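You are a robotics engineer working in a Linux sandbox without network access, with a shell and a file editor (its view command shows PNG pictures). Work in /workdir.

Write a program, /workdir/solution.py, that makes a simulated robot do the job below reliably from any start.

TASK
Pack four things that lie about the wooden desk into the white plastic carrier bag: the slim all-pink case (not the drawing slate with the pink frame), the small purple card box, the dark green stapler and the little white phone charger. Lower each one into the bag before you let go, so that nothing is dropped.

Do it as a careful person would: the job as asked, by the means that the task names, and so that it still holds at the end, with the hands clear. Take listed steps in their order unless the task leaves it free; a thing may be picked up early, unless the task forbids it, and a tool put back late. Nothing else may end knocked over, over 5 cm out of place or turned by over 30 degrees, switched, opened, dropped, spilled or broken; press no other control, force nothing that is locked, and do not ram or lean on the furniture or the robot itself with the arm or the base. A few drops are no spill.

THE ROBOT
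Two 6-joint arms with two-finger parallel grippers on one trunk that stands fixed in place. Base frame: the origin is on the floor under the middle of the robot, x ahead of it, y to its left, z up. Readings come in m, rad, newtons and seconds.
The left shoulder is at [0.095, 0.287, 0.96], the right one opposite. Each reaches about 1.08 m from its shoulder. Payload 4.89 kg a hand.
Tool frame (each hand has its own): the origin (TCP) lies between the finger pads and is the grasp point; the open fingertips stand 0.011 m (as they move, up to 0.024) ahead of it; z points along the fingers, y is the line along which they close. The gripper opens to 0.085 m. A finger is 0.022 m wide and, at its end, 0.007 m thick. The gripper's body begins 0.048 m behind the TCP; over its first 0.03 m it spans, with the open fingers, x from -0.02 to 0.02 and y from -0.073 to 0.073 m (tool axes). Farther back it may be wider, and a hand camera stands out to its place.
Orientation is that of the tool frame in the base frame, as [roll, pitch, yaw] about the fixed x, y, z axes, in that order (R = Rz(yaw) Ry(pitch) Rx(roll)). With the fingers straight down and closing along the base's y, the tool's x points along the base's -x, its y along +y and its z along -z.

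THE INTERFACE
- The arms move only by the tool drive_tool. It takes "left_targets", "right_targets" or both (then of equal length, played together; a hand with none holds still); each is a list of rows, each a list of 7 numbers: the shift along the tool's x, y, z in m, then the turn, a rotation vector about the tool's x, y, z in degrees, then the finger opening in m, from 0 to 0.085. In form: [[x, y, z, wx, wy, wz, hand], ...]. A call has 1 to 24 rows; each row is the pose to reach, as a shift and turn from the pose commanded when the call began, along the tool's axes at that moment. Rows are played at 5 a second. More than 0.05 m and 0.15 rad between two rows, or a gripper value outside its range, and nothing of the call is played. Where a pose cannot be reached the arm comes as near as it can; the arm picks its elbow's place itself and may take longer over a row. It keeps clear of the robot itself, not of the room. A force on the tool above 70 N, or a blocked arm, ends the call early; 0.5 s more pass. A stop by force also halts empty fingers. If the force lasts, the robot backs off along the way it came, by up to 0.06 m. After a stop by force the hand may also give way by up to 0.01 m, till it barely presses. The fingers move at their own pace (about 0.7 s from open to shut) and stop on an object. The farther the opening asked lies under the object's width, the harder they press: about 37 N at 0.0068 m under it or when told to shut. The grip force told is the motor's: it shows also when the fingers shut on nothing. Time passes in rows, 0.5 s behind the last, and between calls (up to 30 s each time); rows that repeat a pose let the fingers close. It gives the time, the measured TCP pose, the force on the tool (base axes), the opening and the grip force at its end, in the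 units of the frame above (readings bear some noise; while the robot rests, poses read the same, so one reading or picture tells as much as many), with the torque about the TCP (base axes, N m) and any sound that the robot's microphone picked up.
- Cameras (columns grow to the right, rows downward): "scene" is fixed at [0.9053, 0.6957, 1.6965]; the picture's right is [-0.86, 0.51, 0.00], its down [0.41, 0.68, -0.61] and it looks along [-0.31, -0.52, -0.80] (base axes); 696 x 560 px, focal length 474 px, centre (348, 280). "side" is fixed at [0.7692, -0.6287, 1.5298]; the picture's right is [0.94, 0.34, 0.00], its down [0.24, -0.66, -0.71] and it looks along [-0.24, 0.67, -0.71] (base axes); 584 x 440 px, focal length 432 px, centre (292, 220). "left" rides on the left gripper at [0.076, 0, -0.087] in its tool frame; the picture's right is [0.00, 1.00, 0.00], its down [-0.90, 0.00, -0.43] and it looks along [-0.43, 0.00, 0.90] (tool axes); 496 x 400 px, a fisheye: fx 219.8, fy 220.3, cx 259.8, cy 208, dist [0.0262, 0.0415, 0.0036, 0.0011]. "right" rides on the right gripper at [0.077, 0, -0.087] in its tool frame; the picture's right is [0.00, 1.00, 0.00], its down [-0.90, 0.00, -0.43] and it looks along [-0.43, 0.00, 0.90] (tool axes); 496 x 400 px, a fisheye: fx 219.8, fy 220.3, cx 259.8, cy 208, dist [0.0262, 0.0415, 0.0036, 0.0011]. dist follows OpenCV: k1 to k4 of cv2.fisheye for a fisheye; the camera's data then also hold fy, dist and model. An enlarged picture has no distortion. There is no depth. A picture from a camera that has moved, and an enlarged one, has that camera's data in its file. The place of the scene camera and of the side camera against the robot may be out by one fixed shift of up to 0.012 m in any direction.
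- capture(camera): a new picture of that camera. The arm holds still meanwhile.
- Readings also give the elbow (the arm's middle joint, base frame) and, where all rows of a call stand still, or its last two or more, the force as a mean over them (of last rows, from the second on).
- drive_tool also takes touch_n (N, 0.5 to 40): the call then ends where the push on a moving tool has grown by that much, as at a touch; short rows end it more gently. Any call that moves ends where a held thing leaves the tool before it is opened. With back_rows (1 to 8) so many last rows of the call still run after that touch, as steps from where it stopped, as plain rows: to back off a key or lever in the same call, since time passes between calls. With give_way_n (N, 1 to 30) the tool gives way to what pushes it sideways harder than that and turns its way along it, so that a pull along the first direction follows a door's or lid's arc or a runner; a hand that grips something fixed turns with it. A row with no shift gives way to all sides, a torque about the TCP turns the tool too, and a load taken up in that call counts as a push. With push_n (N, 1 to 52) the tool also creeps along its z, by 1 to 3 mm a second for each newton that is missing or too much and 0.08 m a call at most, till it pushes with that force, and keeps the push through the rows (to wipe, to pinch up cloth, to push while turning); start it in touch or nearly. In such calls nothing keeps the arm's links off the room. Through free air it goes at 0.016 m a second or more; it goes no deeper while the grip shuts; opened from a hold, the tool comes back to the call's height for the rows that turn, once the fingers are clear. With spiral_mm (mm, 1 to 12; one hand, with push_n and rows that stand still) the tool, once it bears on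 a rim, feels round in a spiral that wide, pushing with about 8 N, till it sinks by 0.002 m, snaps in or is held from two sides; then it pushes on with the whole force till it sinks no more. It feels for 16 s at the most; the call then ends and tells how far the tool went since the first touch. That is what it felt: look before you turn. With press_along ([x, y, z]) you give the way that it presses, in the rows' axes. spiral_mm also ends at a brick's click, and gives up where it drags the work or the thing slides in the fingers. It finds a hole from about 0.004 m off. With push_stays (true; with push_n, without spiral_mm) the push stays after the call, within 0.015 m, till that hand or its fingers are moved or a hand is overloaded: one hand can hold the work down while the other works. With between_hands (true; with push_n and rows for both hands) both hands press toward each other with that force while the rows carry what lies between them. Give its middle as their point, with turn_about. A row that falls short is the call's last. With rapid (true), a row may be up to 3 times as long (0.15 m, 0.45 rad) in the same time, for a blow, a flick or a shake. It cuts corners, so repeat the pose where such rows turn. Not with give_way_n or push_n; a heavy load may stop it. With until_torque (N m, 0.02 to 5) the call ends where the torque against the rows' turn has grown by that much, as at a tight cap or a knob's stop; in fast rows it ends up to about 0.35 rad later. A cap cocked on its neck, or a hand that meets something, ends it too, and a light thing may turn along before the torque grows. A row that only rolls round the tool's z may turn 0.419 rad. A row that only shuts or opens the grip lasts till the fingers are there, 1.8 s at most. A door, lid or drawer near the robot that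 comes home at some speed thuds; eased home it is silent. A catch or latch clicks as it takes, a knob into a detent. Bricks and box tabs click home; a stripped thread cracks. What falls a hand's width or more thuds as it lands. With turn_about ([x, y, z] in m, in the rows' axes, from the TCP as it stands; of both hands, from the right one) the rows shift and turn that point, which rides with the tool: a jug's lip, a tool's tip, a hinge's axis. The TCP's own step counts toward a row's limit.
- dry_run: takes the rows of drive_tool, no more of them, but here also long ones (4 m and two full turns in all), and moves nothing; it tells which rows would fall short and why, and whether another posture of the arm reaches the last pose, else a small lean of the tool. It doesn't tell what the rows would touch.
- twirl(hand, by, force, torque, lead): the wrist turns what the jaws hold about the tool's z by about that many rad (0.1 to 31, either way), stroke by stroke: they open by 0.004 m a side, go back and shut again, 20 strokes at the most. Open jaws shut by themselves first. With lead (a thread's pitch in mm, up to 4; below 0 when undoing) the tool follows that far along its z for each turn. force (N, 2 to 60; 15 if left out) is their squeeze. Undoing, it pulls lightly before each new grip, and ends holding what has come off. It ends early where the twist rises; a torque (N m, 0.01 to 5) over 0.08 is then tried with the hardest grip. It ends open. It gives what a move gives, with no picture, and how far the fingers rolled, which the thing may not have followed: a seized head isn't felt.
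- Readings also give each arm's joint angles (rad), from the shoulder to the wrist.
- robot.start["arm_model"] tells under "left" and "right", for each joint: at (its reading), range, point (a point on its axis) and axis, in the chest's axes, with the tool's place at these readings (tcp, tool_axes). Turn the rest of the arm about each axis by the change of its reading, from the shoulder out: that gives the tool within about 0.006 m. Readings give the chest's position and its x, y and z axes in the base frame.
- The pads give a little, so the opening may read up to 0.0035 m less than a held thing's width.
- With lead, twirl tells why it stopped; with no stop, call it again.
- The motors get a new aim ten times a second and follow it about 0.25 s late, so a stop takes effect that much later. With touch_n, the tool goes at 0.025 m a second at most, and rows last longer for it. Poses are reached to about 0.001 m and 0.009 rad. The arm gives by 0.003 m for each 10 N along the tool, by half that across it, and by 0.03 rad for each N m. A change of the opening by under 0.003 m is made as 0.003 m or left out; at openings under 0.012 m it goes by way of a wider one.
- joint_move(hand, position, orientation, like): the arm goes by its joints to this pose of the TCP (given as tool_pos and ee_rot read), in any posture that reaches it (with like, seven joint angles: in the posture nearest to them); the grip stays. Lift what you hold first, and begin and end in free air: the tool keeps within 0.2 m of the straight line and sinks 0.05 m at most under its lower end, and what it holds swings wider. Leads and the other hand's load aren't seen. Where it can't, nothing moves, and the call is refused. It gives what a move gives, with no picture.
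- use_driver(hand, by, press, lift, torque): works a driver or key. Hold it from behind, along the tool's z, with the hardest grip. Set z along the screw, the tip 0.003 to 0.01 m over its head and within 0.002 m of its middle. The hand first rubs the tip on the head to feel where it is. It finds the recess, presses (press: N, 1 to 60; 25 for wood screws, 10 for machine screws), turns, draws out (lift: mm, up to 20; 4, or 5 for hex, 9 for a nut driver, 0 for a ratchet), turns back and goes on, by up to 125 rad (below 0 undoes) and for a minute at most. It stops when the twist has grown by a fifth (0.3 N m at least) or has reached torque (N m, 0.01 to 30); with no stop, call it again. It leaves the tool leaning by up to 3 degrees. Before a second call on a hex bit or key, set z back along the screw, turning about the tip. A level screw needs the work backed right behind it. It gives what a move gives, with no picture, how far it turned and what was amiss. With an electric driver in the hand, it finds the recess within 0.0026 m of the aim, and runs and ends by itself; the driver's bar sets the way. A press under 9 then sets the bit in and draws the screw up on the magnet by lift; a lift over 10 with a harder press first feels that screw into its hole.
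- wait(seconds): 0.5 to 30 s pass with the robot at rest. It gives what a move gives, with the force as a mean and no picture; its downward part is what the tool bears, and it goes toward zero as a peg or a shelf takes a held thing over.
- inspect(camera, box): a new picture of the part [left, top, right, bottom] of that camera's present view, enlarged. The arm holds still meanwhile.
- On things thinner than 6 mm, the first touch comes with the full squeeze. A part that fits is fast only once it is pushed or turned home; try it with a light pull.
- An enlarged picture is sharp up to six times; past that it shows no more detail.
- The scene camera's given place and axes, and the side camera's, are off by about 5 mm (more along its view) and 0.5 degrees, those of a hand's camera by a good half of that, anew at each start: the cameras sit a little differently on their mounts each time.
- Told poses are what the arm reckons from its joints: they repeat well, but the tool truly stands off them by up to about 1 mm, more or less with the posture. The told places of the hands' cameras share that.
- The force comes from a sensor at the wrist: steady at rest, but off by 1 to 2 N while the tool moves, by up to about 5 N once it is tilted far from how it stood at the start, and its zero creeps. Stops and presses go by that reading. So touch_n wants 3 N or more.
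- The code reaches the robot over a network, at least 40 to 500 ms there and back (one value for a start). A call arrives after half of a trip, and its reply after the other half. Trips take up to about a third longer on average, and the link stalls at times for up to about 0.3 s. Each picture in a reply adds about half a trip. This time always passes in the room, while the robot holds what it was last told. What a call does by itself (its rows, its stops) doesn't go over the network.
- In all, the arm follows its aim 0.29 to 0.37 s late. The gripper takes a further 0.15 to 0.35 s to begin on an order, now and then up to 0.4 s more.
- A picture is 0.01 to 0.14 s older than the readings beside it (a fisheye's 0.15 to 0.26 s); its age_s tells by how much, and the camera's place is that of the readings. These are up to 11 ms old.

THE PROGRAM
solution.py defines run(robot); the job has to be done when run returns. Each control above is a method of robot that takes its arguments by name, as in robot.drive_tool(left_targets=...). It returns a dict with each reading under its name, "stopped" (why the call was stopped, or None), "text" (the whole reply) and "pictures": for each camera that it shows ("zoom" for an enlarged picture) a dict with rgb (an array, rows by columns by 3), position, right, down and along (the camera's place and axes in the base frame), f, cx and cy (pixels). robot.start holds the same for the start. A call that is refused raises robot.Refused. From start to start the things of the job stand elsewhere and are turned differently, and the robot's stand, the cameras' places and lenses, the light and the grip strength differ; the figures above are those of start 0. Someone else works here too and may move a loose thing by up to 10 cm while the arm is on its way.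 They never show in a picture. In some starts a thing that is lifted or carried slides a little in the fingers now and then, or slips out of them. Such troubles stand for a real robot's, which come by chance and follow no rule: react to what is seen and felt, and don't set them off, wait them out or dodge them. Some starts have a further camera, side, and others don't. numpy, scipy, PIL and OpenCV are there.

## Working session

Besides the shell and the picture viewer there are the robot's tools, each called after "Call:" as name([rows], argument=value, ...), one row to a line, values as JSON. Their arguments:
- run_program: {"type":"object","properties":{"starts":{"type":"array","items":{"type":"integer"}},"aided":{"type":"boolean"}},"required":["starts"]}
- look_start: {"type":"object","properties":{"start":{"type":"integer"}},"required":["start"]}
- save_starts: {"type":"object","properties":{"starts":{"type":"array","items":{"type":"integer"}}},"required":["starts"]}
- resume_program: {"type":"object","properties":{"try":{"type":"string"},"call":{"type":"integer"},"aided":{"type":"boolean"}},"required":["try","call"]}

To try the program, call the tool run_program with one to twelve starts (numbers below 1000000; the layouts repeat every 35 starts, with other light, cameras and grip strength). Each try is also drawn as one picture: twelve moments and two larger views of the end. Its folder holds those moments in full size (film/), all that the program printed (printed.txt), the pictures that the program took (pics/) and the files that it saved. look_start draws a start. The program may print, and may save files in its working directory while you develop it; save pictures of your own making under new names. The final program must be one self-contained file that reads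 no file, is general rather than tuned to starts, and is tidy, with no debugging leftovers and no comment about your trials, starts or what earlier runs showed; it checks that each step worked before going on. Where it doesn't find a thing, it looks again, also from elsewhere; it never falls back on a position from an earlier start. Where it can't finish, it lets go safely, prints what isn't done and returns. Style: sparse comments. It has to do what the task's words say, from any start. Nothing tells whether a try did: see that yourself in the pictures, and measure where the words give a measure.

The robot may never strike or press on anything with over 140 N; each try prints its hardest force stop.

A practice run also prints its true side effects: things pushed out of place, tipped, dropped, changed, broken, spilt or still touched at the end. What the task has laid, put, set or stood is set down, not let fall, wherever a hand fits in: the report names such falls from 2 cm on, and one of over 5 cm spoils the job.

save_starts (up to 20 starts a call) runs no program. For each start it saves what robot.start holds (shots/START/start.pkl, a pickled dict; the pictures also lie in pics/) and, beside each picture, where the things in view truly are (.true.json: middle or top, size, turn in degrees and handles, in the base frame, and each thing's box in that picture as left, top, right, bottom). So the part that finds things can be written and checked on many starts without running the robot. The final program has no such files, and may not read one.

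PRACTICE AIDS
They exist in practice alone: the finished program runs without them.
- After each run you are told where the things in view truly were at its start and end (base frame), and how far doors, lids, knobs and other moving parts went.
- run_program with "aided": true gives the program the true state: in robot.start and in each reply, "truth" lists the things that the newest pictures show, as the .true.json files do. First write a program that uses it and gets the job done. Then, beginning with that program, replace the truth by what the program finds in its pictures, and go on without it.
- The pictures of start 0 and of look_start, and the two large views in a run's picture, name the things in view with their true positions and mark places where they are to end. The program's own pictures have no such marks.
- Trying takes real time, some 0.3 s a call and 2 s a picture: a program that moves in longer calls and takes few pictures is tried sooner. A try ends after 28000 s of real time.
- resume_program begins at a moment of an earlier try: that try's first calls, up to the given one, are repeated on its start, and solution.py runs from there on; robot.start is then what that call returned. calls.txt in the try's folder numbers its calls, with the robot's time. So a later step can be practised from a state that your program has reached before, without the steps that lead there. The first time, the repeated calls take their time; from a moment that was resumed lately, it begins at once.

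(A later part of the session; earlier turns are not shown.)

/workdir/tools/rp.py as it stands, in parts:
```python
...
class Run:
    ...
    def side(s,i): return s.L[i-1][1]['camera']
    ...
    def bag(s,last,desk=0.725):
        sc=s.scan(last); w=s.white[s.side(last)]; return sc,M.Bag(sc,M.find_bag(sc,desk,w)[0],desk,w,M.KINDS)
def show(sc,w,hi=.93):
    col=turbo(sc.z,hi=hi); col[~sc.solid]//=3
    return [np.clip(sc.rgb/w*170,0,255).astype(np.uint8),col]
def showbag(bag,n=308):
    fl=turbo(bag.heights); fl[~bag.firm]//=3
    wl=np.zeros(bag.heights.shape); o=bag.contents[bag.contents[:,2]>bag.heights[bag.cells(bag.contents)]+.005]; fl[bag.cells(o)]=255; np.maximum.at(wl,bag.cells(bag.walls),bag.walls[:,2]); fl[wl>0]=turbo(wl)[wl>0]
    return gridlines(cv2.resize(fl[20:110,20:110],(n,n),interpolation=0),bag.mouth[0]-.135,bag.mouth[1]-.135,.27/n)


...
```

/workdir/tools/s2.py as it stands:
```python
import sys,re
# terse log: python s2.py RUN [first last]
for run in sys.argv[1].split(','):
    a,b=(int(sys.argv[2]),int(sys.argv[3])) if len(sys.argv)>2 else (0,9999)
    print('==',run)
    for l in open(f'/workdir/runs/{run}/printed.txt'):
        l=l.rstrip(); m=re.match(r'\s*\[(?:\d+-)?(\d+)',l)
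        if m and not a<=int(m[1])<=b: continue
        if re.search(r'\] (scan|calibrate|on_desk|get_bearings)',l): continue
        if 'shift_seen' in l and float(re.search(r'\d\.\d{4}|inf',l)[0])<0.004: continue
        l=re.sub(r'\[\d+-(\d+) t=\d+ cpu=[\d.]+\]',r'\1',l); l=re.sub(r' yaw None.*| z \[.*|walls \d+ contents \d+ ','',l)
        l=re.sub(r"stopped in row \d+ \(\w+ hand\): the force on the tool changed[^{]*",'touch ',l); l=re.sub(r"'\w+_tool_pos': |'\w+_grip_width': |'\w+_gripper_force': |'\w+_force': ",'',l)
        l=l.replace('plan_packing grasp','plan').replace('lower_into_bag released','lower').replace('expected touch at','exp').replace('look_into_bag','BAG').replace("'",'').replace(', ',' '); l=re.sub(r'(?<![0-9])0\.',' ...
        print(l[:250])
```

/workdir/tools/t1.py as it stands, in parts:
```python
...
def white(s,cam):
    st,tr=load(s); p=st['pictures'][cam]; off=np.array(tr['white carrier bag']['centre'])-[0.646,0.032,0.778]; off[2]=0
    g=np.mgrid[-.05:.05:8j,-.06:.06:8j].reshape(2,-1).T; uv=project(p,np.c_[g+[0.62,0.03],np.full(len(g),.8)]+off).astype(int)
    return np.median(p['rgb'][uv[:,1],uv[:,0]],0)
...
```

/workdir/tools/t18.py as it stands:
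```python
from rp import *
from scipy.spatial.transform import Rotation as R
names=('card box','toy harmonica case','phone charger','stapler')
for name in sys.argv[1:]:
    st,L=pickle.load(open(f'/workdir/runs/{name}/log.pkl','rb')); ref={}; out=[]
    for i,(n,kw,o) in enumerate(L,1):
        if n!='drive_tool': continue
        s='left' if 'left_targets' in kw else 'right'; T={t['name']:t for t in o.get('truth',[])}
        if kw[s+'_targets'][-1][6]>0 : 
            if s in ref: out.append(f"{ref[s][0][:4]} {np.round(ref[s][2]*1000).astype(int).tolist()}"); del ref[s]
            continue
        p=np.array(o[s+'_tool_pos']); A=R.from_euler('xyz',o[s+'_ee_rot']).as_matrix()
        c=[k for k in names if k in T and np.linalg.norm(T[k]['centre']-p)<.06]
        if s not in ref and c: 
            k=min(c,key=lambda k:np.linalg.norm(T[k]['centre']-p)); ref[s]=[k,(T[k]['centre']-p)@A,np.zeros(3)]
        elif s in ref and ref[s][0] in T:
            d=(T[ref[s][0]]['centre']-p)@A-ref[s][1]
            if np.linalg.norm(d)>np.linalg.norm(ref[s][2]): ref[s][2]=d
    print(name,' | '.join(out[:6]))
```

Call:
run_program(starts=[16,17,18,19,21,22,23,25,26,27,28,29], aided=true)

```text
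start 16: the program ran to its end; ended at 365 s after 197 calls; force stops 0; side effects: none; picture: runs/012_start16/film.png
truly, at the start (base frame, m): toy harmonica case middle [0.628, -0.18, 0.738], turned -90.0 degrees; white carrier bag middle [0.696, 0.032, 0.778]; card box middle [0.787, 0.494, 0.76], turned -85.0 degrees; stapler middle [0.68, 0.527, 0.762], turned 117.0 degrees; phone charger middle [0.629, -0.282, 0.736], turned -82.0 degrees
truly, at the end (base frame, m): toy harmonica case middle [0.667, -0.003, 0.74], turned -3.0 degrees; white carrier bag middle [0.695, 0.032, 0.774]; card box middle [0.68, 0.078, 0.74], turned -18.0 degrees; stapler middle [0.684, 0.072, 0.762], turned -142.0 degrees; phone charger middle [0.644, -0.003, 0.761], turned -109.0 degrees; laptop lid middle [0.761, 0.45, 0.747], turned to -0.0 degrees (shut 0.0, open 125.0); computer mouse middle [0.785, 0.365, 0.769], turned 70.0 degrees; laptop middle [0.765, 0.45, 0.733], turned -87.0 degrees; drawing slate middle [0.716, -0.195, 0.733], turned -82.0 degrees; eraser middle [0.86, -0.255, 0.805], turned -75.0 degrees; upper mini drawer middle [0.894, -0.265, 0.812], slid to 0.0 (shut 0.0, open 0.105); grey writing pad middle [0.701, -0.141, 0.726], turned -90.0 degrees; eraser middle [0.86, -0.275, 0.742], turned -75.0 degrees; mini drawer chest middle [0.9, -0.265, 0.792], turned -90.0 degrees; hair claw middle [0.77, -0.705, 0.777], turned -140.0 degrees; lower mini drawer middle [0.894, -0.265, 0.749], slid to 0.0 (shut 0.0, open 0.105)
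truly, parts that move: green stapler arm turns from 0 (shut) to 6 (open) degrees: -0 at the start, -0 to -0 on the way, -0 at the end; laptop lid turns from 0 (shut) to 125 (open) degrees: -0 at the start, -0 to -0 on the way, -0 at the end; upper mini drawer slides from 0 (shut) to 105 (open) mm: 0 at the start, 0 to 0 on the way, 0 at the end; lower mini drawer slides from 0 (shut) to 105 (open) mm: 0 at the start, 0 to 0 on the way, 0 at the end; torch button slides from 0 (shut) to 2 (open) mm: -0 at the start, -0 to -0 on the way, -0 at the end; top desk drawer slides from 0 (shut) to 292 (open) mm: 0 at the start, 0 to 0 on the way, 0 at the end
e expected touch at [0.6735, 0.059, 0.7915] TRUE [0.684, 0.071, 0.762] yaw -142.0 tilt 0 z [0.75, 0.774] 
[186-196 t=360 cpu=1.1] scan left eye [0.643, 0.02, 1.112] yaw 0.00 {}
[186-196 t=360 cpu=1.1] look_into_bag mouth [0.652, 0.02] top 0.884 walls 1829 contents 1174 seen ['card box', 'stapler', 'pink case'] TRUE [0.695, 0.032, 0.774] yaw None tilt None z 0.88 [[0.837, 0.039, 0.728], [0.714, 0.161, 0.76], [0.526, -0.008, 0.778], [0.685, -0.105, 0.809]]
[196-196 t=360 cpu=0.1] on_desk charger: [] TRUE [0.644, -0.003, 0.761] yaw -109.0 tilt 0 z [0.749, 0.772] 
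All four things are in the bag.

start 17: the program ran to its end; ended at 531 s after 248 calls; force stops 0; side effects: none; picture: runs/012_start17/film.png
truly, at the start (base frame, m): toy harmonica case middle [0.578, -0.18, 0.738], turned -90.0 degrees; white carrier bag middle [0.646, 0.032, 0.778]; card box middle [0.67, 0.533, 0.76], turned 10.0 degrees; stapler middle [0.63, 0.37, 0.762], turned -90.0 degrees; phone charger middle [0.657, -0.283, 0.736], turned 77.0 degrees; green stapler arm middle [0.63, 0.367, 0.783], turned to -0.0 degrees (shut 0.0, open 6.0); drawing slate middle [0.665, -0.195, 0.733], turned -82.0 degrees; upper mini drawer middle [0.844, -0.265, 0.812], slid to 0.0 (shut 0.0, open 0.105); grey writing pad middle [0.65, -0.141, 0.726], turned -90.0 degrees
truly, at the end (base frame, m): toy harmonica case middle [0.611, 0.002, 0.74], turned -5.0 degrees; white carrier bag middle [0.645, 0.033, 0.776]; card box middle [0.633, 0.076, 0.74], turned -15.0 degrees; stapler middle [0.621, 0.06, 0.762], turned 0.0 degrees; phone charger middle [0.58, 0.008, 0.761], turned 60.0 degrees; laptop lid middle [0.711, 0.45, 0.747], turned to -0.0 degrees (shut 0.0, open 125.0); computer mouse middle [0.735, 0.365, 0.769], turned 70.0 degrees; laptop middle [0.715, 0.45, 0.733], turned -87.0 degrees; eraser middle [0.81, -0.255, 0.805], turned -75.0 degrees; upper mini drawer middle [0.844, -0.265, 0.812], slid to 0.0 (shut 0.0, open 0.105); drawing slate middle [0.666, -0.195, 0.733], turned -82.0 degrees; mini drawer chest middle [0.85, -0.265, 0.792], turned -90.0 degrees; eraser middle [0.81, -0.275, 0.742], turned -75.0 degrees; grey writing pad middle [0.65, -0.141, 0.726], turned -90.0 degrees; lower mini drawer middle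 [0.844, -0.265, 0.749], slid to 0.0 (shut 0.0, open 0.105); hair claw middle [0.72, -0.705, 0.777], turned -140.0 degrees
truly, parts that move: green stapler arm turns from 0 (shut) to 6 (open) degrees: -0 at the start, -0 to -0 on the way, -0 at the end; upper mini drawer slides from 0 (shut) to 105 (open) mm: 0 at the start, 0 to 0 on the way, 0 at the end; laptop lid turns from 0 (shut) to 125 (open) degrees: -0 at the start, -0 to -0 on the way, -0 at the end; lower mini drawer slides from 0 (shut) to 105 (open) mm: 0 at the start, 0 to 0 on the way, 0 at the end; torch button slides from 0 (shut) to 2 (open) mm: -0 at the start, -0 to -0 on the way, -0 at the end; keyboard tray slides from 0 (shut) to 240 (open) mm: 0 at the start, 0 to 0 on the way, 0 at the end; top desk drawer slides from 0 (shut) to 292 (open) mm: 0 at the start, 0 to 0 on the way, 0 at the end
d True expected touch at [0.6169, 0.0533, 0.7919] TRUE [0.619, 0.058, 0.762] yaw -1.0 tilt 0 z [0.749, 0.774] 
[237-247 t=526 cpu=1.0] scan left eye [0.592, 0.024, 1.117] yaw 0.01 {}
[237-247 t=526 cpu=1.1] look_into_bag mouth [0.595, 0.028] top 0.920 walls 2193 contents 1112 seen ['pink case', 'card box', 'stapler'] TRUE [0.645, 0.033, 0.776] yaw None tilt None z 0.92 [[0.787, 0.014, 0.742], [0.69, 0.162, 0.78], [0.494, 0.102, 0.825], [0.571, -0.093, 0.764]]
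[247-247 t=526 cpu=0.1] on_desk charger: [] TRUE [0.58, 0.008, 0.761] yaw 60.0 tilt 0 z [0.75, 0.772] 
All four things are in the bag.

start 18: the program ran to its end; ended at 343 s after 195 calls; force stops 0; side effects: none; picture: runs/012_start18/film.png
truly, at the start (base frame, m): toy harmonica case middle [0.678, -0.18, 0.738], turned -90.0 degrees; white carrier bag middle [0.746, 0.032, 0.778]; card box middle [0.744, 0.532, 0.76], turned 173.0 degrees; stapler middle [0.719, 0.382, 0.762], turned 81.0 degrees; phone charger middle [0.823, -0.269, 0.736], turned -85.0 degrees; green stapler arm middle [0.719, 0.385, 0.783], turned to -0.0 degrees (shut 0.0, open 6.0)
truly, at the end (base frame, m): toy harmonica case middle [0.704, -0.002, 0.74], turned -5.0 degrees; white carrier bag middle [0.743, 0.033, 0.776]; card box middle [0.732, 0.078, 0.74], turned 162.0 degrees; stapler middle [0.719, 0.081, 0.762], turned -162.0 degrees; phone charger middle [0.687, 0.001, 0.761], turned -119.0 degrees; laptop lid middle [0.811, 0.45, 0.747], turned to -0.0 degrees (shut 0.0, open 125.0); computer mouse middle [0.835, 0.365, 0.769], turned 70.0 degrees; laptop middle [0.815, 0.45, 0.733], turned -87.0 degrees; drawing slate middle [0.764, -0.195, 0.733], turned -82.0 degrees; eraser middle [0.91, -0.255, 0.805], turned -75.0 degrees; grey writing pad middle [0.749, -0.141, 0.726], turned -90.0 degrees; upper mini drawer middle [0.944, -0.265, 0.812], slid to 0.0 (shut 0.0, open 0.105)
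truly, parts that move: green stapler arm turns from 0 (shut) to 6 (open) degrees: -0 at the start, -0 to -0 on the way, -0 at the end; laptop lid turns from 0 (shut) to 125 (open) degrees: -0 at the start, -0 to -0 on the way, -0 at the end; upper mini drawer slides from 0 (shut) to 105 (open) mm: 0 at the start, 0 to 0 on the way, 0 at the end; lower mini drawer slides from 0 (shut) to 105 (open) mm: 0 at the start, 0 to 0 on the way, 0 at the end; torch button slides from 0 (shut) to 2 (open) mm: -0 at the start, -0 to -0 on the way, -0 at the end; top desk drawer slides from 0 (shut) to 292 (open) mm: 0 at the start, 0 to 0 on the way, 0 at the end
expected touch at [0.7174, 0.0631, 0.7932] TRUE [0.719, 0.081, 0.762] yaw -162.0 tilt 0 z [0.75, 0.774] 
[184-194 t=339 cpu=0.9] scan left eye [0.688, 0.026, 1.119] yaw 0.00 {}
[184-194 t=339 cpu=0.9] look_into_bag mouth [0.691, 0.029] top 0.919 walls 2079 contents 1158 seen ['card box', 'stapler', 'pink case'] TRUE [0.743, 0.033, 0.776] yaw None tilt None z 0.918 [[0.886, 0.014, 0.742], [0.788, 0.162, 0.78], [0.591, 0.102, 0.821], [0.669, -0.092, 0.763]]
[194-194 t=339 cpu=0.1] on_desk charger: [] TRUE [0.687, 0.001, 0.761] yaw -119.0 tilt 0 z [0.749, 0.772] 
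All four things are in the bag.

start 19: the program ran to its end; ended at 361 s after 215 calls; force stops 0; side effects: none; picture: runs/012_start19/film.png
truly, at the start (base frame, m): toy harmonica case middle [0.578, -0.18, 0.738], turned -90.0 degrees; white carrier bag middle [0.646, 0.032, 0.778]; card box middle [0.724, 0.578, 0.76], turned -172.0 degrees; stapler middle [0.651, 0.49, 0.762], turned -4.0 degrees; phone charger middle [0.723, -0.269, 0.736], turned -85.0 degrees
truly, at the end (base frame, m): toy harmonica case middle [0.616, -0.005, 0.74], turned 8.0 degrees; white carrier bag middle [0.645, 0.031, 0.776]; card box middle [0.634, 0.078, 0.74], turned 163.0 degrees; stapler middle [0.618, 0.067, 0.762], turned 15.0 degrees; phone charger middle [0.602, -0.003, 0.761], turned -98.0 degrees; laptop lid middle [0.711, 0.45, 0.747], turned to -0.0 degrees (shut 0.0, open 125.0); computer mouse middle [0.735, 0.365, 0.769], turned 70.0 degrees; laptop middle [0.715, 0.45, 0.733], turned -87.0 degrees; eraser middle [0.81, -0.255, 0.805], turned -75.0 degrees; upper mini drawer middle [0.844, -0.265, 0.812], slid to 0.0 (shut 0.0, open 0.105); drawing slate middle [0.665, -0.195, 0.733], turned -82.0 degrees; mini drawer chest middle [0.85, -0.265, 0.792], turned -90.0 degrees; eraser middle [0.81, -0.275, 0.742], turned -75.0 degrees; grey writing pad middle [0.65, -0.141, 0.726], turned -90.0 degrees; lower mini drawer middle [0.844, -0.265, 0.749], slid to 0.0 (shut 0.0, open 0.105); hair claw middle [0.72, -0.705, 0.777], turned -140.0 degrees
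truly, parts that move: green stapler arm turns from 0 (shut) to 6 (open) degrees: -0 at the start, -0 to -0 on the way, -0 at the end; laptop lid turns from 0 (shut) to 125 (open) degrees: -0 at the start, -0 to -0 on the way, -0 at the end; upper mini drawer slides from 0 (shut) to 105 (open) mm: 0 at the start, 0 to 0 on the way, 0 at the end; lower mini drawer slides from 0 (shut) to 105 (open) mm: 0 at the start, 0 to 0 on the way, 0 at the end; torch button slides from 0 (shut) to 2 (open) mm: -0 at the start, -0 to -0 on the way, -0 at the end; top desk drawer slides from 0 (shut) to 292 (open) mm: 0 at the start, 0 to 0 on the way, 0 at the end
True expected touch at [0.6135, 0.0608, 0.793] TRUE [0.618, 0.067, 0.762] yaw 15.0 tilt 0 z [0.75, 0.774] 
[204-214 t=356 cpu=1.1] scan left eye [0.597, 0.024, 1.118] yaw -0.01 {}
[204-214 t=356 cpu=1.2] look_into_bag mouth [0.597, 0.022] top 0.922 walls 2447 contents 1016 seen ['card box', 'stapler', 'pink case'] TRUE [0.645, 0.031, 0.776] yaw None tilt None z 0.921 [[0.787, 0.016, 0.743], [0.686, 0.163, 0.778], [0.499, 0.092, 0.827], [0.63, -0.109, 0.8]]
[214-214 t=356 cpu=0.1] on_desk charger: [] TRUE [0.602, -0.003, 0.761] yaw -98.0 tilt 0 z [0.75, 0.772] 
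All four things are in the bag.

start 21: the program ran to its end; ended at 376 s after 212 calls; force stops 0; side effects: none; picture: runs/012_start21/film.png
truly, at the start (base frame, m): toy harmonica case middle [0.628, -0.18, 0.738], turned -90.0 degrees; white carrier bag middle [0.696, 0.032, 0.778]; card box middle [0.693, 0.57, 0.76], turned -166.0 degrees; stapler middle [0.824, 0.525, 0.762], turned 32.0 degrees; phone charger middle [0.773, -0.269, 0.736], turned -85.0 degrees; grey writing pad middle [0.7, -0.141, 0.726], turned -90.0 degrees; drawing slate middle [0.715, -0.195, 0.733], turned -82.0 degrees
truly, at the end (base frame, m): toy harmonica case middle [0.673, -0.005, 0.74], turned 2.0 degrees; white carrier bag middle [0.692, 0.031, 0.776]; card box middle [0.68, 0.079, 0.74], turned 175.0 degrees; stapler middle [0.662, 0.061, 0.762], turned -3.0 degrees; phone charger middle [0.655, -0.003, 0.761], turned -113.0 degrees; laptop lid middle [0.761, 0.45, 0.747], turned to -0.0 degrees (shut 0.0, open 125.0); computer mouse middle [0.785, 0.365, 0.769], turned 70.0 degrees; laptop middle [0.765, 0.45, 0.733], turned -87.0 degrees; drawing slate middle [0.716, -0.195, 0.733], turned -82.0 degrees; eraser middle [0.86, -0.255, 0.805], turned -75.0 degrees; upper mini drawer middle [0.894, -0.265, 0.812], slid to 0.0 (shut 0.0, open 0.105); grey writing pad middle [0.701, -0.141, 0.726], turned -90.0 degrees; eraser middle [0.86, -0.275, 0.742], turned -75.0 degrees; mini drawer chest middle [0.9, -0.265, 0.792], turned -90.0 degrees; hair claw middle [0.77, -0.705, 0.777], turned -140.0 degrees; school book middle [0.74, 0.485, 0.628], turned 2.0 degrees
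truly, parts that move: laptop lid turns from 0 (shut) to 125 (open) degrees: -0 at the start, -0 to -0 on the way, -0 at the end; green stapler arm turns from 0 (shut) to 6 (open) degrees: -0 at the start, -0 to -0 on the way, -0 at the end; upper mini drawer slides from 0 (shut) to 105 (open) mm: 0 at the start, 0 to 0 on the way, 0 at the end; lower mini drawer slides from 0 (shut) to 105 (open) mm: 0 at the start, 0 to 0 on the way, 0 at the end; torch button slides from 0 (shut) to 2 (open) mm: -0 at the start, -0 to -0 on the way, -0 at the end; keyboard tray slides from 0 (shut) to 240 (open) mm: 0 at the start, 0 to 0 on the way, 0 at the end; top desk drawer slides from 0 (shut) to 292 (open) mm: 0 at the start, 0 to 0 on the way, 0 at the end
 True expected touch at [0.66, 0.0532, 0.7922] TRUE [0.662, 0.06, 0.762] yaw -3.0 tilt 0 z [0.749, 0.774] 
[201-211 t=371 cpu=1.0] scan left eye [0.645, 0.02, 1.12] yaw -0.00 {}
[201-211 t=371 cpu=1.1] look_into_bag mouth [0.64, 0.023] top 0.921 walls 2111 contents 1082 seen ['pink case', 'card box', 'stapler'] TRUE [0.692, 0.031, 0.776] yaw None tilt None z 0.919 [[0.834, 0.011, 0.741], [0.737, 0.158, 0.783], [0.54, 0.103, 0.823], [0.618, -0.094, 0.766]]
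[211-211 t=371 cpu=0.1] on_desk charger: [] TRUE [0.655, -0.003, 0.761] yaw -113.0 tilt 0 z [0.75, 0.772] 
All four things are in the bag.

start 22: the program ran to its end; ended at 343 s after 197 calls; force stops 0; side effects: none; picture: runs/012_start22/film.png
truly, at the start (base frame, m): toy harmonica case middle [0.578, -0.18, 0.738], turned -90.0 degrees; white carrier bag middle [0.646, 0.032, 0.778]; card box middle [0.63, 0.581, 0.76], turned -155.0 degrees; stapler middle [0.63, 0.37, 0.762], turned -90.0 degrees; phone charger middle [0.672, -0.281, 0.736], turned 66.0 degrees; eraser middle [0.81, -0.255, 0.805], turned -75.0 degrees; drawing slate middle [0.665, -0.195, 0.733], turned -82.0 degrees; green stapler arm middle [0.63, 0.367, 0.783], turned to -0.0 degrees (shut 0.0, open 6.0); grey writing pad middle [0.65, -0.141, 0.726], turned -90.0 degrees; upper mini drawer middle [0.844, -0.265, 0.812], slid to 0.0 (shut 0.0, open 0.105)
truly, at the end (base frame, m): toy harmonica case middle [0.607, 0.0, 0.74], turned -8.0 degrees; white carrier bag middle [0.645, 0.035, 0.776]; card box middle [0.634, 0.075, 0.74], turned 162.0 degrees; stapler middle [0.623, 0.068, 0.762], turned -162.0 degrees; phone charger middle [0.582, 0.014, 0.761], turned 56.0 degrees; laptop lid middle [0.711, 0.45, 0.747], turned to -0.0 degrees (shut 0.0, open 125.0); computer mouse middle [0.735, 0.365, 0.769], turned 70.0 degrees; laptop middle [0.715, 0.45, 0.733], turned -87.0 degrees; eraser middle [0.81, -0.255, 0.805], turned -75.0 degrees; upper mini drawer middle [0.844, -0.265, 0.812], slid to 0.0 (shut 0.0, open 0.105); drawing slate middle [0.665, -0.195, 0.733], turned -82.0 degrees; mini drawer chest middle [0.85, -0.265, 0.792], turned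 -90.0 degrees; eraser middle [0.81, -0.275, 0.742], turned -75.0 degrees; grey writing pad middle [0.65, -0.141, 0.726], turned -90.0 degrees; lower mini drawer middle [0.844, -0.265, 0.749], slid to 0.0 (shut 0.0, open 0.105); hair claw middle [0.72, -0.705, 0.777], turned -140.0 degrees
truly, parts that move: green stapler arm turns from 0 (shut) to 6 (open) degrees: -0 at the start, -0 to -0 on the way, -0 at the end; upper mini drawer slides from 0 (shut) to 105 (open) mm: 0 at the start, 0 to 0 on the way, 0 at the end; laptop lid turns from 0 (shut) to 125 (open) degrees: -0 at the start, -0 to -0 on the way, -0 at the end; lower mini drawer slides from 0 (shut) to 105 (open) mm: 0 at the start, 0 to 0 on the way, 0 at the end; torch button slides from 0 (shut) to 2 (open) mm: -0 at the start, -0 to -0 on the way, -0 at the end; keyboard tray slides from 0 (shut) to 240 (open) mm: 0 at the start, 0 to 0 on the way, 0 at the end; top desk drawer slides from 0 (shut) to 292 (open) mm: 0 at the start, 0 to 0 on the way, 0 at the end
 expected touch at [0.6127, 0.0572, 0.792] TRUE [0.622, 0.066, 0.762] yaw -162.0 tilt 0 z [0.749, 0.774] 
[186-196 t=339 cpu=0.9] scan left eye [0.599, 0.033, 1.117] yaw -0.01 {}
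[186-196 t=339 cpu=1.0] look_into_bag mouth [0.596, 0.03] top 0.922 walls 2296 contents 1055 seen ['stapler', 'card box', 'pink case'] TRUE [0.645, 0.035, 0.776] yaw None tilt None z 0.921 [[0.786, 0.012, 0.742], [0.692, 0.164, 0.778], [0.501, 0.104, 0.828], [0.623, -0.102, 0.801]]
[196-196 t=339 cpu=0.1] on_desk charger: [] TRUE [0.582, 0.014, 0.761] yaw 56.0 tilt 0 z [0.749, 0.772] 
All four things are in the bag.

start 23: the program ran to its end; ended at 415 s after 216 calls; force stops 0; side effects: none; picture: runs/012_start23/film.png
truly, at the start (base frame, m): toy harmonica case middle [0.628, -0.18, 0.738], turned -90.0 degrees; white carrier bag middle [0.696, 0.032, 0.778]; card box middle [0.751, 0.549, 0.76], turned -89.0 degrees; stapler middle [0.835, 0.497, 0.762], turned -108.0 degrees; phone charger middle [0.773, -0.269, 0.736], turned -85.0 degrees
truly, at the end (base frame, m): toy harmonica case middle [0.66, -0.003, 0.74], turned -2.0 degrees; white carrier bag middle [0.689, 0.029, 0.774]; card box middle [0.681, 0.075, 0.74], turned -16.0 degrees; stapler middle [0.666, 0.054, 0.762], turned 173.0 degrees; phone charger middle [0.657, -0.007, 0.761], turned -89.0 degrees; laptop lid middle [0.761, 0.45, 0.747], turned to -0.0 degrees (shut 0.0, open 125.0); computer mouse middle [0.785, 0.365, 0.769], turned 70.0 degrees; laptop middle [0.765, 0.45, 0.733], turned -87.0 degrees; drawing slate middle [0.715, -0.195, 0.733], turned -82.0 degrees; upper mini drawer middle [0.894, -0.265, 0.812], slid to 0.0 (shut 0.0, open 0.105); grey writing pad middle [0.7, -0.141, 0.726], turned -90.0 degrees; eraser middle [0.86, -0.275, 0.742], turned -75.0 degrees; mini drawer chest middle [0.9, -0.265, 0.792], turned -90.0 degrees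; hair claw middle [0.77, -0.705, 0.777], turned -140.0 degrees; lower mini drawer middle [0.894, -0.265, 0.749], slid to 0.0 (shut 0.0, open 0.105)
truly, parts that move: laptop lid turns from 0 (shut) to 125 (open) degrees: -0 at the start, -0 to -0 on the way, -0 at the end; green stapler arm turns from 0 (shut) to 6 (open) degrees: -0 at the start, -0 to -0 on the way, -0 at the end; upper mini drawer slides from 0 (shut) to 105 (open) mm: 0 at the start, 0 to 0 on the way, 0 at the end; lower mini drawer slides from 0 (shut) to 105 (open) mm: 0 at the start, 0 to 0 on the way, 0 at the end; torch button slides from 0 (shut) to 2 (open) mm: -0 at the start, -0 to -0 on the way, -0 at the end; keyboard tray slides from 0 (shut) to 240 (open) mm: 0 at the start, 0 to 0 on the way, 0 at the end; top desk drawer slides from 0 (shut) to 292 (open) mm: 0 at the start, 0 to 0 on the way, 0 at the end
 expected touch at [0.6577, 0.0501, 0.7924] TRUE [0.666, 0.054, 0.762] yaw 173.0 tilt 0 z [0.75, 0.774] 
[205-215 t=410 cpu=1.0] scan left eye [0.64, 0.021, 1.112] yaw -0.00 {}
[205-215 t=410 cpu=1.1] look_into_bag mouth [0.633, 0.013] top 0.893 walls 2284 contents 1018 seen ['card box', 'stapler', 'pink case'] TRUE [0.689, 0.029, 0.774] yaw None tilt None z 0.898 [[0.837, 0.014, 0.743], [0.733, 0.161, 0.785], [0.526, 0.097, 0.804], [0.68, -0.109, 0.799]]
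[215-215 t=410 cpu=0.1] on_desk charger: [] TRUE [0.657, -0.007, 0.761] yaw -89.0 tilt 0 z [0.749, 0.772] 
All four things are in the bag.

start 25: the program ran to its end; ended at 393 s after 195 calls; force stops 0; side effects: none; picture: runs/012_start25/film.png
truly, at the start (base frame, m): toy harmonica case middle [0.628, -0.18, 0.738], turned -90.0 degrees; white carrier bag middle [0.696, 0.032, 0.778]; card box middle [0.688, 0.513, 0.76], turned -99.0 degrees; stapler middle [0.68, 0.37, 0.762], turned -90.0 degrees; phone charger middle [0.773, -0.269, 0.736], turned -85.0 degrees; green stapler arm middle [0.68, 0.367, 0.783], turned to -0.0 degrees (shut 0.0, open 6.0)
truly, at the end (base frame, m): toy harmonica case middle [0.647, 0.0, 0.76], turned -2.0 degrees; white carrier bag middle [0.688, 0.033, 0.774]; card box middle [0.656, 0.004, 0.74], turned 179.0 degrees; stapler middle [0.658, 0.068, 0.742], turned -3.0 degrees; phone charger middle [0.642, 0.002, 0.781], turned -91.0 degrees; laptop lid middle [0.761, 0.45, 0.747], turned to -0.0 degrees (shut 0.0, open 125.0); computer mouse middle [0.785, 0.365, 0.769], turned 70.0 degrees; laptop middle [0.765, 0.45, 0.733], turned -87.0 degrees; drawing slate middle [0.715, -0.195, 0.733], turned -82.0 degrees; eraser middle [0.86, -0.255, 0.805], turned -75.0 degrees; upper mini drawer middle [0.894, -0.265, 0.812], slid to 0.0 (shut 0.0, open 0.105); grey writing pad middle [0.7, -0.141, 0.726], turned -90.0 degrees; eraser middle [0.86, -0.275, 0.742], turned -75.0 degrees; mini drawer chest middle [0.9, -0.265, 0.792], turned -90.0 degrees; hair claw middle [0.77, -0.705, 0.777], turned -140.0 degrees; lower mini drawer middle [0.894, -0.265, 0.749], slid to 0.0 (shut 0.0, open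 0.105)
truly, parts that move: green stapler arm turns from 0 (shut) to 6 (open) degrees: -0 at the start, -0 to -0 on the way, -0 at the end; laptop lid turns from 0 (shut) to 125 (open) degrees: -0 at the start, -0 to -0 on the way, -0 at the end; upper mini drawer slides from 0 (shut) to 105 (open) mm: 0 at the start, 0 to 0 on the way, 0 at the end; lower mini drawer slides from 0 (shut) to 105 (open) mm: 0 at the start, 0 to 0 on the way, 0 at the end; torch button slides from 0 (shut) to 2 (open) mm: -0 at the start, -0 to -0 on the way, -0 at the end; keyboard tray slides from 0 (shut) to 240 (open) mm: 0 at the start, 0 to 0 on the way, 0 at the end; top desk drawer slides from 0 (shut) to 292 (open) mm: 0 at the start, 0 to 0 on the way, 0 at the end
.729, 0.754] 
[184-194 t=388 cpu=1.0] scan left eye [0.639, 0.024, 1.122] yaw -0.00 {}
[184-194 t=388 cpu=1.1] look_into_bag mouth [0.629, 0.028] top 0.909 walls 2367 contents 967 seen ['pink case', 'stapler'] TRUE [0.688, 0.033, 0.774] yaw None tilt None z 0.908 [[0.834, 0.009, 0.743], [0.739, 0.164, 0.782], [0.531, 0.106, 0.813], [0.615, -0.09, 0.763]]
[194-194 t=388 cpu=0.0] on_desk card box: [] TRUE [0.656, 0.004, 0.74] yaw 179.0 tilt 0 z [0.729, 0.75] 
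[194-194 t=388 cpu=0.1] on_desk charger: [] TRUE [0.642, 0.002, 0.781] yaw -91.0 tilt 0 z [0.77, 0.792] 
All four things are in the bag.

start 26: the program ran to its end; ended at 333 s after 196 calls; force stops 0; side effects: none; picture: runs/012_start26/film.png
truly, at the start (base frame, m): toy harmonica case middle [0.628, -0.13, 0.738], turned -90.0 degrees; white carrier bag middle [0.696, 0.082, 0.778]; card box middle [0.728, 0.624, 0.76], turned 168.0 degrees; stapler middle [0.68, 0.42, 0.762], turned -90.0 degrees; phone charger middle [0.773, -0.219, 0.736], turned -85.0 degrees; green stapler arm middle [0.68, 0.417, 0.783], turned to -0.0 degrees (shut 0.0, open 6.0); computer mouse middle [0.785, 0.415, 0.769], turned 70.0 degrees; laptop lid middle [0.761, 0.5, 0.747], turned to -0.0 degrees (shut 0.0, open 125.0); laptop middle [0.765, 0.5, 0.733], turned -87.0 degrees
truly, at the end (base frame, m): toy harmonica case middle [0.657, 0.048, 0.74], turned -10.0 degrees; white carrier bag middle [0.694, 0.082, 0.776]; card box middle [0.681, 0.122, 0.74], turned 163.0 degrees; stapler middle [0.673, 0.113, 0.762], turned -160.0 degrees; phone charger middle [0.65, 0.05, 0.761], turned -99.0 degrees; laptop lid middle [0.761, 0.5, 0.747], turned to -0.0 degrees (shut 0.0, open 125.0); computer mouse middle [0.785, 0.415, 0.769], turned 70.0 degrees; laptop middle [0.765, 0.5, 0.733], turned -87.0 degrees; drawing slate middle [0.715, -0.145, 0.733], turned -82.0 degrees; eraser middle [0.86, -0.205, 0.805], turned -75.0 degrees; upper mini drawer middle [0.894, -0.215, 0.812], slid to 0.0 (shut 0.0, open 0.105); grey writing pad middle [0.7, -0.091, 0.726], turned -90.0 degrees; eraser middle [0.86, -0.225, 0.742], turned -75.0 degrees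; mini drawer chest middle [0.9, -0.215, 0.792], turned -90.0 degrees; lower mini drawer middle [0.894, -0.215, 0.749], slid to 0.0 (shut 0.0, open 0.105)
truly, parts that move: green stapler arm turns from 0 (shut) to 6 (open) degrees: -0 at the start, -0 to -0 on the way, -0 at the end; laptop lid turns from 0 (shut) to 125 (open) degrees: -0 at the start, -0 to -0 on the way, -0 at the end; upper mini drawer slides from 0 (shut) to 105 (open) mm: 0 at the start, 0 to 0 on the way, 0 at the end; lower mini drawer slides from 0 (shut) to 105 (open) mm: 0 at the start, 0 to 0 on the way, 0 at the end; torch button slides from 0 (shut) to 2 (open) mm: -0 at the start, -0 to -0 on the way, -0 at the end; top desk drawer slides from 0 (shut) to 292 (open) mm: 0 at the start, 0 to 0 on the way, 0 at the end
e expected touch at [0.6609, 0.1062, 0.7932] TRUE [0.673, 0.113, 0.762] yaw -160.0 tilt 0 z [0.75, 0.774] 
[185-195 t=328 cpu=1.0] scan left eye [0.657, 0.083, 1.117] yaw -0.00 {}
[185-195 t=328 cpu=1.0] look_into_bag mouth [0.651, 0.077] top 0.918 walls 2118 contents 1014 seen ['card box', 'stapler', 'pink case'] TRUE [0.694, 0.082, 0.776] yaw None tilt None z 0.919 [[0.837, 0.064, 0.742], [0.738, 0.212, 0.779], [0.544, 0.15, 0.822], [0.621, -0.044, 0.764]]
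[195-195 t=328 cpu=0.1] on_desk charger: [] TRUE [0.65, 0.05, 0.761] yaw -99.0 tilt 0 z [0.749, 0.772] 
All four things are in the bag.

start 27: the program ran to its end; ended at 346 s after 196 calls; force stops 0; side effects: none; picture: runs/012_start27/film.png
truly, at the start (base frame, m): toy harmonica case middle [0.628, -0.18, 0.738], turned -90.0 degrees; white carrier bag middle [0.696, 0.032, 0.778]; card box middle [0.767, 0.549, 0.76], turned -118.0 degrees; stapler middle [0.68, 0.37, 0.762], turned -90.0 degrees; phone charger middle [0.773, -0.269, 0.736], turned -85.0 degrees; green stapler arm middle [0.68, 0.367, 0.783], turned to -0.0 degrees (shut 0.0, open 6.0)
truly, at the end (base frame, m): toy harmonica case middle [0.66, 0.0, 0.74], turned -1.0 degrees; white carrier bag middle [0.694, 0.031, 0.776]; card box middle [0.682, 0.074, 0.74], turned 163.0 degrees; stapler middle [0.672, 0.066, 0.762], turned 16.0 degrees; phone charger middle [0.647, -0.001, 0.761], turned -108.0 degrees; laptop lid middle [0.761, 0.45, 0.747], turned to -0.0 degrees (shut 0.0, open 125.0); computer mouse middle [0.785, 0.365, 0.769], turned 70.0 degrees; laptop middle [0.765, 0.45, 0.733], turned -87.0 degrees; drawing slate middle [0.715, -0.195, 0.733], turned -82.0 degrees; eraser middle [0.86, -0.255, 0.805], turned -75.0 degrees; upper mini drawer middle [0.894, -0.265, 0.812], slid to 0.0 (shut 0.0, open 0.105); grey writing pad middle [0.7, -0.141, 0.726], turned -90.0 degrees; eraser middle [0.86, -0.275, 0.742], turned -75.0 degrees; mini drawer chest middle [0.9, -0.265, 0.792], turned -90.0 degrees; hair claw middle [0.77, -0.705, 0.777], turned -140.0 degrees; lower mini drawer middle [0.894, -0.265, 0.749], slid to 0.0 (shut 0.0, open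 0.105)
truly, parts that move: green stapler arm turns from 0 (shut) to 6 (open) degrees: -0 at the start, -0 to -0 on the way, -0 at the end; laptop lid turns from 0 (shut) to 125 (open) degrees: -0 at the start, -0 to -0 on the way, -0 at the end; upper mini drawer slides from 0 (shut) to 105 (open) mm: 0 at the start, 0 to 0 on the way, 0 at the end; lower mini drawer slides from 0 (shut) to 105 (open) mm: 0 at the start, 0 to 0 on the way, 0 at the end; torch button slides from 0 (shut) to 2 (open) mm: -0 at the start, -0 to -0 on the way, -0 at the end; top desk drawer slides from 0 (shut) to 292 (open) mm: 0 at the start, 0 to 0 on the way, 0 at the end
ue expected touch at [0.665, 0.0576, 0.7957] TRUE [0.672, 0.066, 0.762] yaw 16.0 tilt 0 z [0.75, 0.774] 
[185-195 t=341 cpu=1.0] scan left eye [0.643, 0.028, 1.12] yaw 0.00 {}
[185-195 t=341 cpu=1.0] look_into_bag mouth [0.645, 0.026] top 0.919 walls 2140 contents 1000 seen ['card box', 'pink case', 'stapler'] TRUE [0.694, 0.031, 0.776] yaw None tilt None z 0.92 [[0.837, 0.013, 0.742], [0.737, 0.161, 0.779], [0.543, 0.096, 0.823], [0.622, -0.097, 0.762]]
[195-195 t=341 cpu=0.1] on_desk charger: [] TRUE [0.647, -0.001, 0.761] yaw -108.0 tilt 0 z [0.749, 0.772] 
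All four things are in the bag.

start 28: the program ran to its end; ended at 427 s after 196 calls; force stops 0; side effects: none; picture: runs/012_start28/film.png
truly, at the start (base frame, m): toy harmonica case middle [0.678, -0.18, 0.738], turned -90.0 degrees; white carrier bag middle [0.746, 0.032, 0.778]; card box middle [0.853, 0.588, 0.76], turned -89.0 degrees; stapler middle [0.722, 0.455, 0.762], turned -88.0 degrees; phone charger middle [0.823, -0.269, 0.736], turned -85.0 degrees
truly, at the end (base frame, m): toy harmonica case middle [0.715, -0.004, 0.74], turned 6.0 degrees; white carrier bag middle [0.745, 0.031, 0.776]; card box middle [0.732, 0.076, 0.74], turned -19.0 degrees; stapler middle [0.719, 0.07, 0.762], turned 16.0 degrees; phone charger middle [0.71, -0.002, 0.761], turned -100.0 degrees; laptop lid middle [0.811, 0.45, 0.747], turned to -0.0 degrees (shut 0.0, open 125.0); computer mouse middle [0.835, 0.365, 0.769], turned 70.0 degrees; laptop middle [0.815, 0.45, 0.733], turned -87.0 degrees; drawing slate middle [0.765, -0.195, 0.733], turned -82.0 degrees; eraser middle [0.91, -0.255, 0.805], turned -75.0 degrees; grey writing pad middle [0.75, -0.141, 0.726], turned -90.0 degrees; upper mini drawer middle [0.944, -0.265, 0.812], slid to 0.0 (shut 0.0, open 0.105)
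truly, parts that move: green stapler arm turns from 0 (shut) to 6 (open) degrees: -0 at the start, -0 to -0 on the way, -0 at the end; laptop lid turns from 0 (shut) to 125 (open) degrees: -0 at the start, -0 to -0 on the way, -0 at the end; upper mini drawer slides from 0 (shut) to 105 (open) mm: 0 at the start, 0 to 0 on the way, 0 at the end; lower mini drawer slides from 0 (shut) to 105 (open) mm: 0 at the start, 0 to 0 on the way, 0 at the end; torch button slides from 0 (shut) to 2 (open) mm: -0 at the start, -0 to -0 on the way, -0 at the end; top desk drawer slides from 0 (shut) to 292 (open) mm: 0 at the start, 0 to 0 on the way, 0 at the end
rue expected touch at [0.7142, 0.0599, 0.7944] TRUE [0.719, 0.069, 0.762] yaw 16.0 tilt 0 z [0.75, 0.774] 
[185-195 t=422 cpu=1.0] scan left eye [0.696, 0.023, 1.124] yaw 0.00 {}
[185-195 t=422 cpu=1.1] look_into_bag mouth [0.699, 0.025] top 0.920 walls 2424 contents 1095 seen ['stapler', 'card box', 'pink case'] TRUE [0.745, 0.031, 0.776] yaw None tilt None z 0.921 [[0.887, 0.014, 0.742], [0.786, 0.162, 0.778], [0.598, 0.094, 0.828], [0.73, -0.11, 0.799]]
[195-195 t=422 cpu=0.1] on_desk charger: [] TRUE [0.71, -0.002, 0.761] yaw -100.0 tilt 0 z [0.75, 0.772] 
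All four things are in the bag.

start 29: the program ran to its end; ended at 355 s after 195 calls; force stops 0; side effects: none; picture: runs/012_start29/film.png
truly, at the start (base frame, m): toy harmonica case middle [0.628, -0.18, 0.738], turned -90.0 degrees; white carrier bag middle [0.696, 0.032, 0.778]; card box middle [0.829, 0.514, 0.76], turned -6.0 degrees; stapler middle [0.677, 0.345, 0.762], turned -76.0 degrees; phone charger middle [0.773, -0.269, 0.736], turned -85.0 degrees; green stapler arm middle [0.678, 0.342, 0.783], turned to -0.0 degrees (shut 0.0, open 6.0)
truly, at the end (base frame, m): toy harmonica case middle [0.659, 0.0, 0.74], turned -26.0 degrees; white carrier bag middle [0.696, 0.032, 0.776]; card box middle [0.682, 0.075, 0.74], turned -17.0 degrees; stapler middle [0.673, 0.066, 0.762], turned 19.0 degrees; phone charger middle [0.659, -0.001, 0.761], turned -100.0 degrees; laptop lid middle [0.761, 0.45, 0.747], turned to -0.0 degrees (shut 0.0, open 125.0); computer mouse middle [0.785, 0.365, 0.769], turned 70.0 degrees; laptop middle [0.765, 0.45, 0.733], turned -87.0 degrees; drawing slate middle [0.715, -0.195, 0.733], turned -82.0 degrees; eraser middle [0.86, -0.255, 0.805], turned -75.0 degrees; upper mini drawer middle [0.894, -0.265, 0.812], slid to 0.0 (shut 0.0, open 0.105); grey writing pad middle [0.7, -0.141, 0.726], turned -90.0 degrees; eraser middle [0.86, -0.275, 0.742], turned -75.0 degrees; mini drawer chest middle [0.9, -0.265, 0.792], turned -90.0 degrees; hair claw middle [0.77, -0.705, 0.777], turned -140.0 degrees; lower mini drawer middle [0.894, -0.265, 0.749], slid to 0.0 (shut 0.0, open 0.105)
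truly, parts that move: green stapler arm turns from 0 (shut) to 6 (open) degrees: -0 at the start, -0 to -0 on the way, -0 at the end; laptop lid turns from 0 (shut) to 125 (open) degrees: -0 at the start, -0 to -0 on the way, -0 at the end; upper mini drawer slides from 0 (shut) to 105 (open) mm: 0 at the start, 0 to 0 on the way, 0 at the end; lower mini drawer slides from 0 (shut) to 105 (open) mm: 0 at the start, 0 to 0 on the way, 0 at the end; torch button slides from 0 (shut) to 2 (open) mm: -0 at the start, -0 to -0 on the way, -0 at the end; top desk drawer slides from 0 (shut) to 292 (open) mm: 0 at the start, 0 to 0 on the way, 0 at the end
e expected touch at [0.6606, 0.0565, 0.7919] TRUE [0.673, 0.066, 0.762] yaw 19.0 tilt 0 z [0.75, 0.774] 
[184-194 t=350 cpu=1.0] scan left eye [0.652, 0.021, 1.115] yaw 0.00 {}
[184-194 t=350 cpu=1.0] look_into_bag mouth [0.65, 0.027] top 0.920 walls 2423 contents 1026 seen ['card box', 'pink case', 'stapler'] TRUE [0.696, 0.032, 0.776] yaw None tilt None z 0.92 [[0.838, 0.016, 0.742], [0.737, 0.163, 0.778], [0.546, 0.097, 0.827], [0.625, -0.096, 0.764]]
[194-194 t=350 cpu=0.1] on_desk charger: [] TRUE [0.659, -0.001, 0.761] yaw -100.0 tilt 0 z [0.749, 0.772] 
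All four things are in the bag.
```

```bash
cd /workdir/tools; python t10.py 012_start{16,17,18,19,21,22,23,25,26,27,28,29} | sort -k2,2 -s | grep "stapl\|phone" | cut -c1-150;  python s2.py 012_start25 0 100; python s2.py 012_start17 | grep "False\|shift\|empty"; for s in 19 21 23; do python s2.py 012_start$s | grep "False\|shift\|empty"; done; for s in 16 23; do python s2.py 012_start$s | grep "open .046\|BAG" | tail -3; done; python t18.py 012_start{16,17,18,19,21,22,23,25,26,27,28,29} | grep "[ \[-][2-9][],]\|[0-9][0-9][],]"
```

```text
start16  phone dz +3.6 tilt 13>0 own [-2 0 -9] top 0.922>0.922 | card [0 0] [0 1] | toy  [0 0] [0 1]
start17  phone dz +4.6 tilt 8>0 own [-2 -2 -8] top 0.92>0.92 | card [0 0] [0 0] | toy  [0 0] [-1 1]
start18  phone dz +4.0 tilt 8>0 own [-1 1 -6] top 0.918>0.918 | card [0 0] [0 0] | toy  [0 0] [-1 1]
start19  phone dz +3.1 tilt 8>0 own [0 1 -3] top 0.921>0.921 | card [0 0] [0 0] | toy  [0 0] [-1 0]
start21  phone dz +4.5 tilt 4>0 own [0 -1 -4] top 0.921>0.92 | card [0 0] [0 0] | toy  [0 1] [0 0]
start22  phone dz +4.0 tilt 4>0 own [0 0 -5] top 0.921>0.921 | card [0 0] [0 0] | toy  [0 0] [0 0]
start23  phone dz +3.5 tilt 12>0 own [0 -2 -10] top 0.913>0.912 | card [0 0] [0 0] | toy  [0 0] [0 0]
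start25  phone dz +3.9 tilt 4>0 own [0 0 -3] top 0.921>0.921 | card [0 0] [0 1] | toy  [0 0] [0 1]
start26  phone dz +4.6 tilt 8>0 own [0 -1 -4] top 0.921>0.92 | card [0 0] [0 0] | toy  [1 0] [-1 0]
start27  phone dz +4.0 tilt 8>0 own [-1 0 -9] top 0.92>0.92 | card [0 0] [0 0] | toy  [0 0] [0 1]
start28  phone dz +3.6 tilt 8>0 own [1 -1 -8] top 0.921>0.921 | card [0 0] [0 0] | toy  [0 0] [0 0]
start29  phone dz +3.4 tilt 8>0 own [-1 -1 -7] top 0.92>0.92 | card [0 0] [1 0] | toy  [0 0] [0 1]
start16  stapl dz +3.2 tilt 16>0 own [0 -2 -10] top 0.922>0.88 | card [0 0] [0 0] | toy  [0 1] [2 1] | phon [0 1] [2 1]
start17  stapl dz +4.0 tilt 16>0 own [3 -1 -7] top 0.92>0.92 | card [0 0] [3 4] | toy  [0 0] [2 0] | phon [0 1] [3 1]
start18  stapl dz +5.4 tilt 20>0 own [-2 6 -4] top 0.918>0.918 | card [1 1] [0 0] | toy  [0 0] [0 0] | phon [-1 1] [0 0]
start19  stapl dz +4.4 tilt 16>0 own [0 -1 -9] top 0.921>0.921 | card [0 0] [1 1] | toy  [0 0] [1 -1] | phon [0 0] [1 0]
start21  stapl dz +4.4 tilt 16>0 own [1 2 -13] top 0.92>0.919 | card [0 0] [1 2] | toy  [1 0] [3 0] | phon [0 1] [4 1]
start22  stapl dz +3.5 tilt 12>0 own [2 1 -3] top 0.921>0.921 | card [0 0] [2 2] | toy  [0 1] [0 1] | phon [-1 0] [1 1]
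start23  stapl dz +2.9 tilt 20>0 own [-1 -3 -8] top 0.912>0.898 | card [0 0] [-1 0] | toy  [0 1] [-2 0] | phon [-1 1] [-1 0]
start25  stapl dz +15.3 tilt 12>1 own [-1 12 -22] top 0.921>0.908 | card [-1 0] [0 0] | toy  [0 0] [0 0] | phon [1 3] [1 0]
start26  stapl dz +3.6 tilt 12>0 own [-1 -2 -5] top 0.92>0.919 | card [0 0] [0 0] | toy  [0 1] [0 0] | phon [0 1] [-1 0]
start27  stapl dz +3.9 tilt 16>0 own [-1 -1 -9] top 0.92>0.92 | card [0 0] [0 -1] | toy  [0 0] [0 1] | phon [-1 2] [0 0]
start28  stapl dz +4.0 tilt 16>0 own [0 0 -7] top 0.921>0.921 | card [0 0] [0 0] | toy  [0 0] [1 -1] | phon [0 0] [2 0]
start29  stapl dz +3.6 tilt 16>0 own [1 0 -8] top 0.92>0.92 | card [0 0] [-1 0] | toy  [0 0] [0 0] | phon [0 1] [1 0]
== 012_start25
48 BAG mouth [.65 .027] top .920 seen [] TRUE [.696 .032 .778]
58 plan yaw 1.41 tilt .0 open .076 tips [-.0075 .0 .003] cost .9 | spot [.656 .003 .735] yaw .00 roll -.14 cost 30.8 risk 8.6 clr {wall: [5 15 40 30 13 9] cont: [104 106 85 68 161 70]}
65 pick True width .06 at [.6862 .5047 .7928] TRUE [.688 .513 .78] yaw -99.0 tilt 1
  [71] STOP touch {[.6487 .006 .7555] [.5 -.1 .2] .06 33.2}
74 lower True exp [.6485 .0059 .7559] TRUE [.657 .003 .74] yaw 180.0 tilt 0
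84 BAG mouth [.645 .025] top .919 seen [card box] TRUE [.694 .032 .776]
95 plan yaw -1.57 tilt .1 open .055 tips [-.03 .0 .0038] cost 4.4 | spot [.648 -.002 .749] yaw .00 roll -.14 cost 17.4 risk 5.4 clr {wall: [15 12 46 50 34 13] cont: [128 95 109 100 171 76]}
All four things are in the bag.

101 pick False width .055 at [.5797 -.1809 .7586] TRUE [.578 -.18 .738] yaw -90.0 tilt 0
118 pick False width .055 at [.5792 -.1876 .759] TRUE [.578 -.18 .738] yaw -90.0 tilt 0
135 pick False width .055 at [.579 -.2084 .7594] TRUE [.579 -.18 .738] yaw -90.0 tilt 0
100 pick False width .0552 at [.6284 -.1802 .7589] TRUE [.629 -.18 .738] yaw -90.0 tilt 0
159 BAG mouth [.646 .022] top .914 seen [card box pink case] TRUE [.695 .032 .775]
170 plan yaw -1.11 tilt .0 open .046 tips [-.015 .0 .018] cost 1.4 | spot [.679 .077 .752] yaw .60 roll .28 cost 43.2 risk 11.4 clr {wall: [11 9 25 13 66 10] cont: [61 43 106 127 97 30]}
196 BAG mouth [.652 .02] top .884 seen [card box stapler pink case] TRUE [.695 .032 .774]
179 BAG mouth [.639 .021] top .909 seen [card box pink case] TRUE [.692 .03 .775]
189 plan yaw 1.25 tilt .0 open .046 tips [-.0075 .0 .018] cost .9 | spot [.667 .063 .754] yaw -.15 roll .35 cost 76.4 risk 48.8 clr {wall: [18 22 24 19 49 3] cont: [52 14 100 93 103 31]}
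215 BAG mouth [.633 .013] top .893 seen [card box stapler pink case] TRUE [.689 .029 .774]
012_start28 card [0, 1, -1] | toy  [-1, 2, 0] | phon [1, -2, 0] | stap [0, 0, -1]
```

```bash
cd /workdir/tools && cat > t19.py <<'E'
from rp import *
rows=[]
for a in sys.argv[1:]:
    name,i=a.split(':'); r=Run(name); sc,bag=r.bag(r.bags[int(i)]); w=r.white[r.side(r.bags[int(i)])]
    rows.append(np.hstack([*show(sc,w),showbag(bag)]))
cv2.imwrite('/workdir/viz/a.png',np.vstack(rows)[...,::-1])
E
python t19.py 012_start25:0 012_start16:3 012_start23:3
```

```text
(no output)
```

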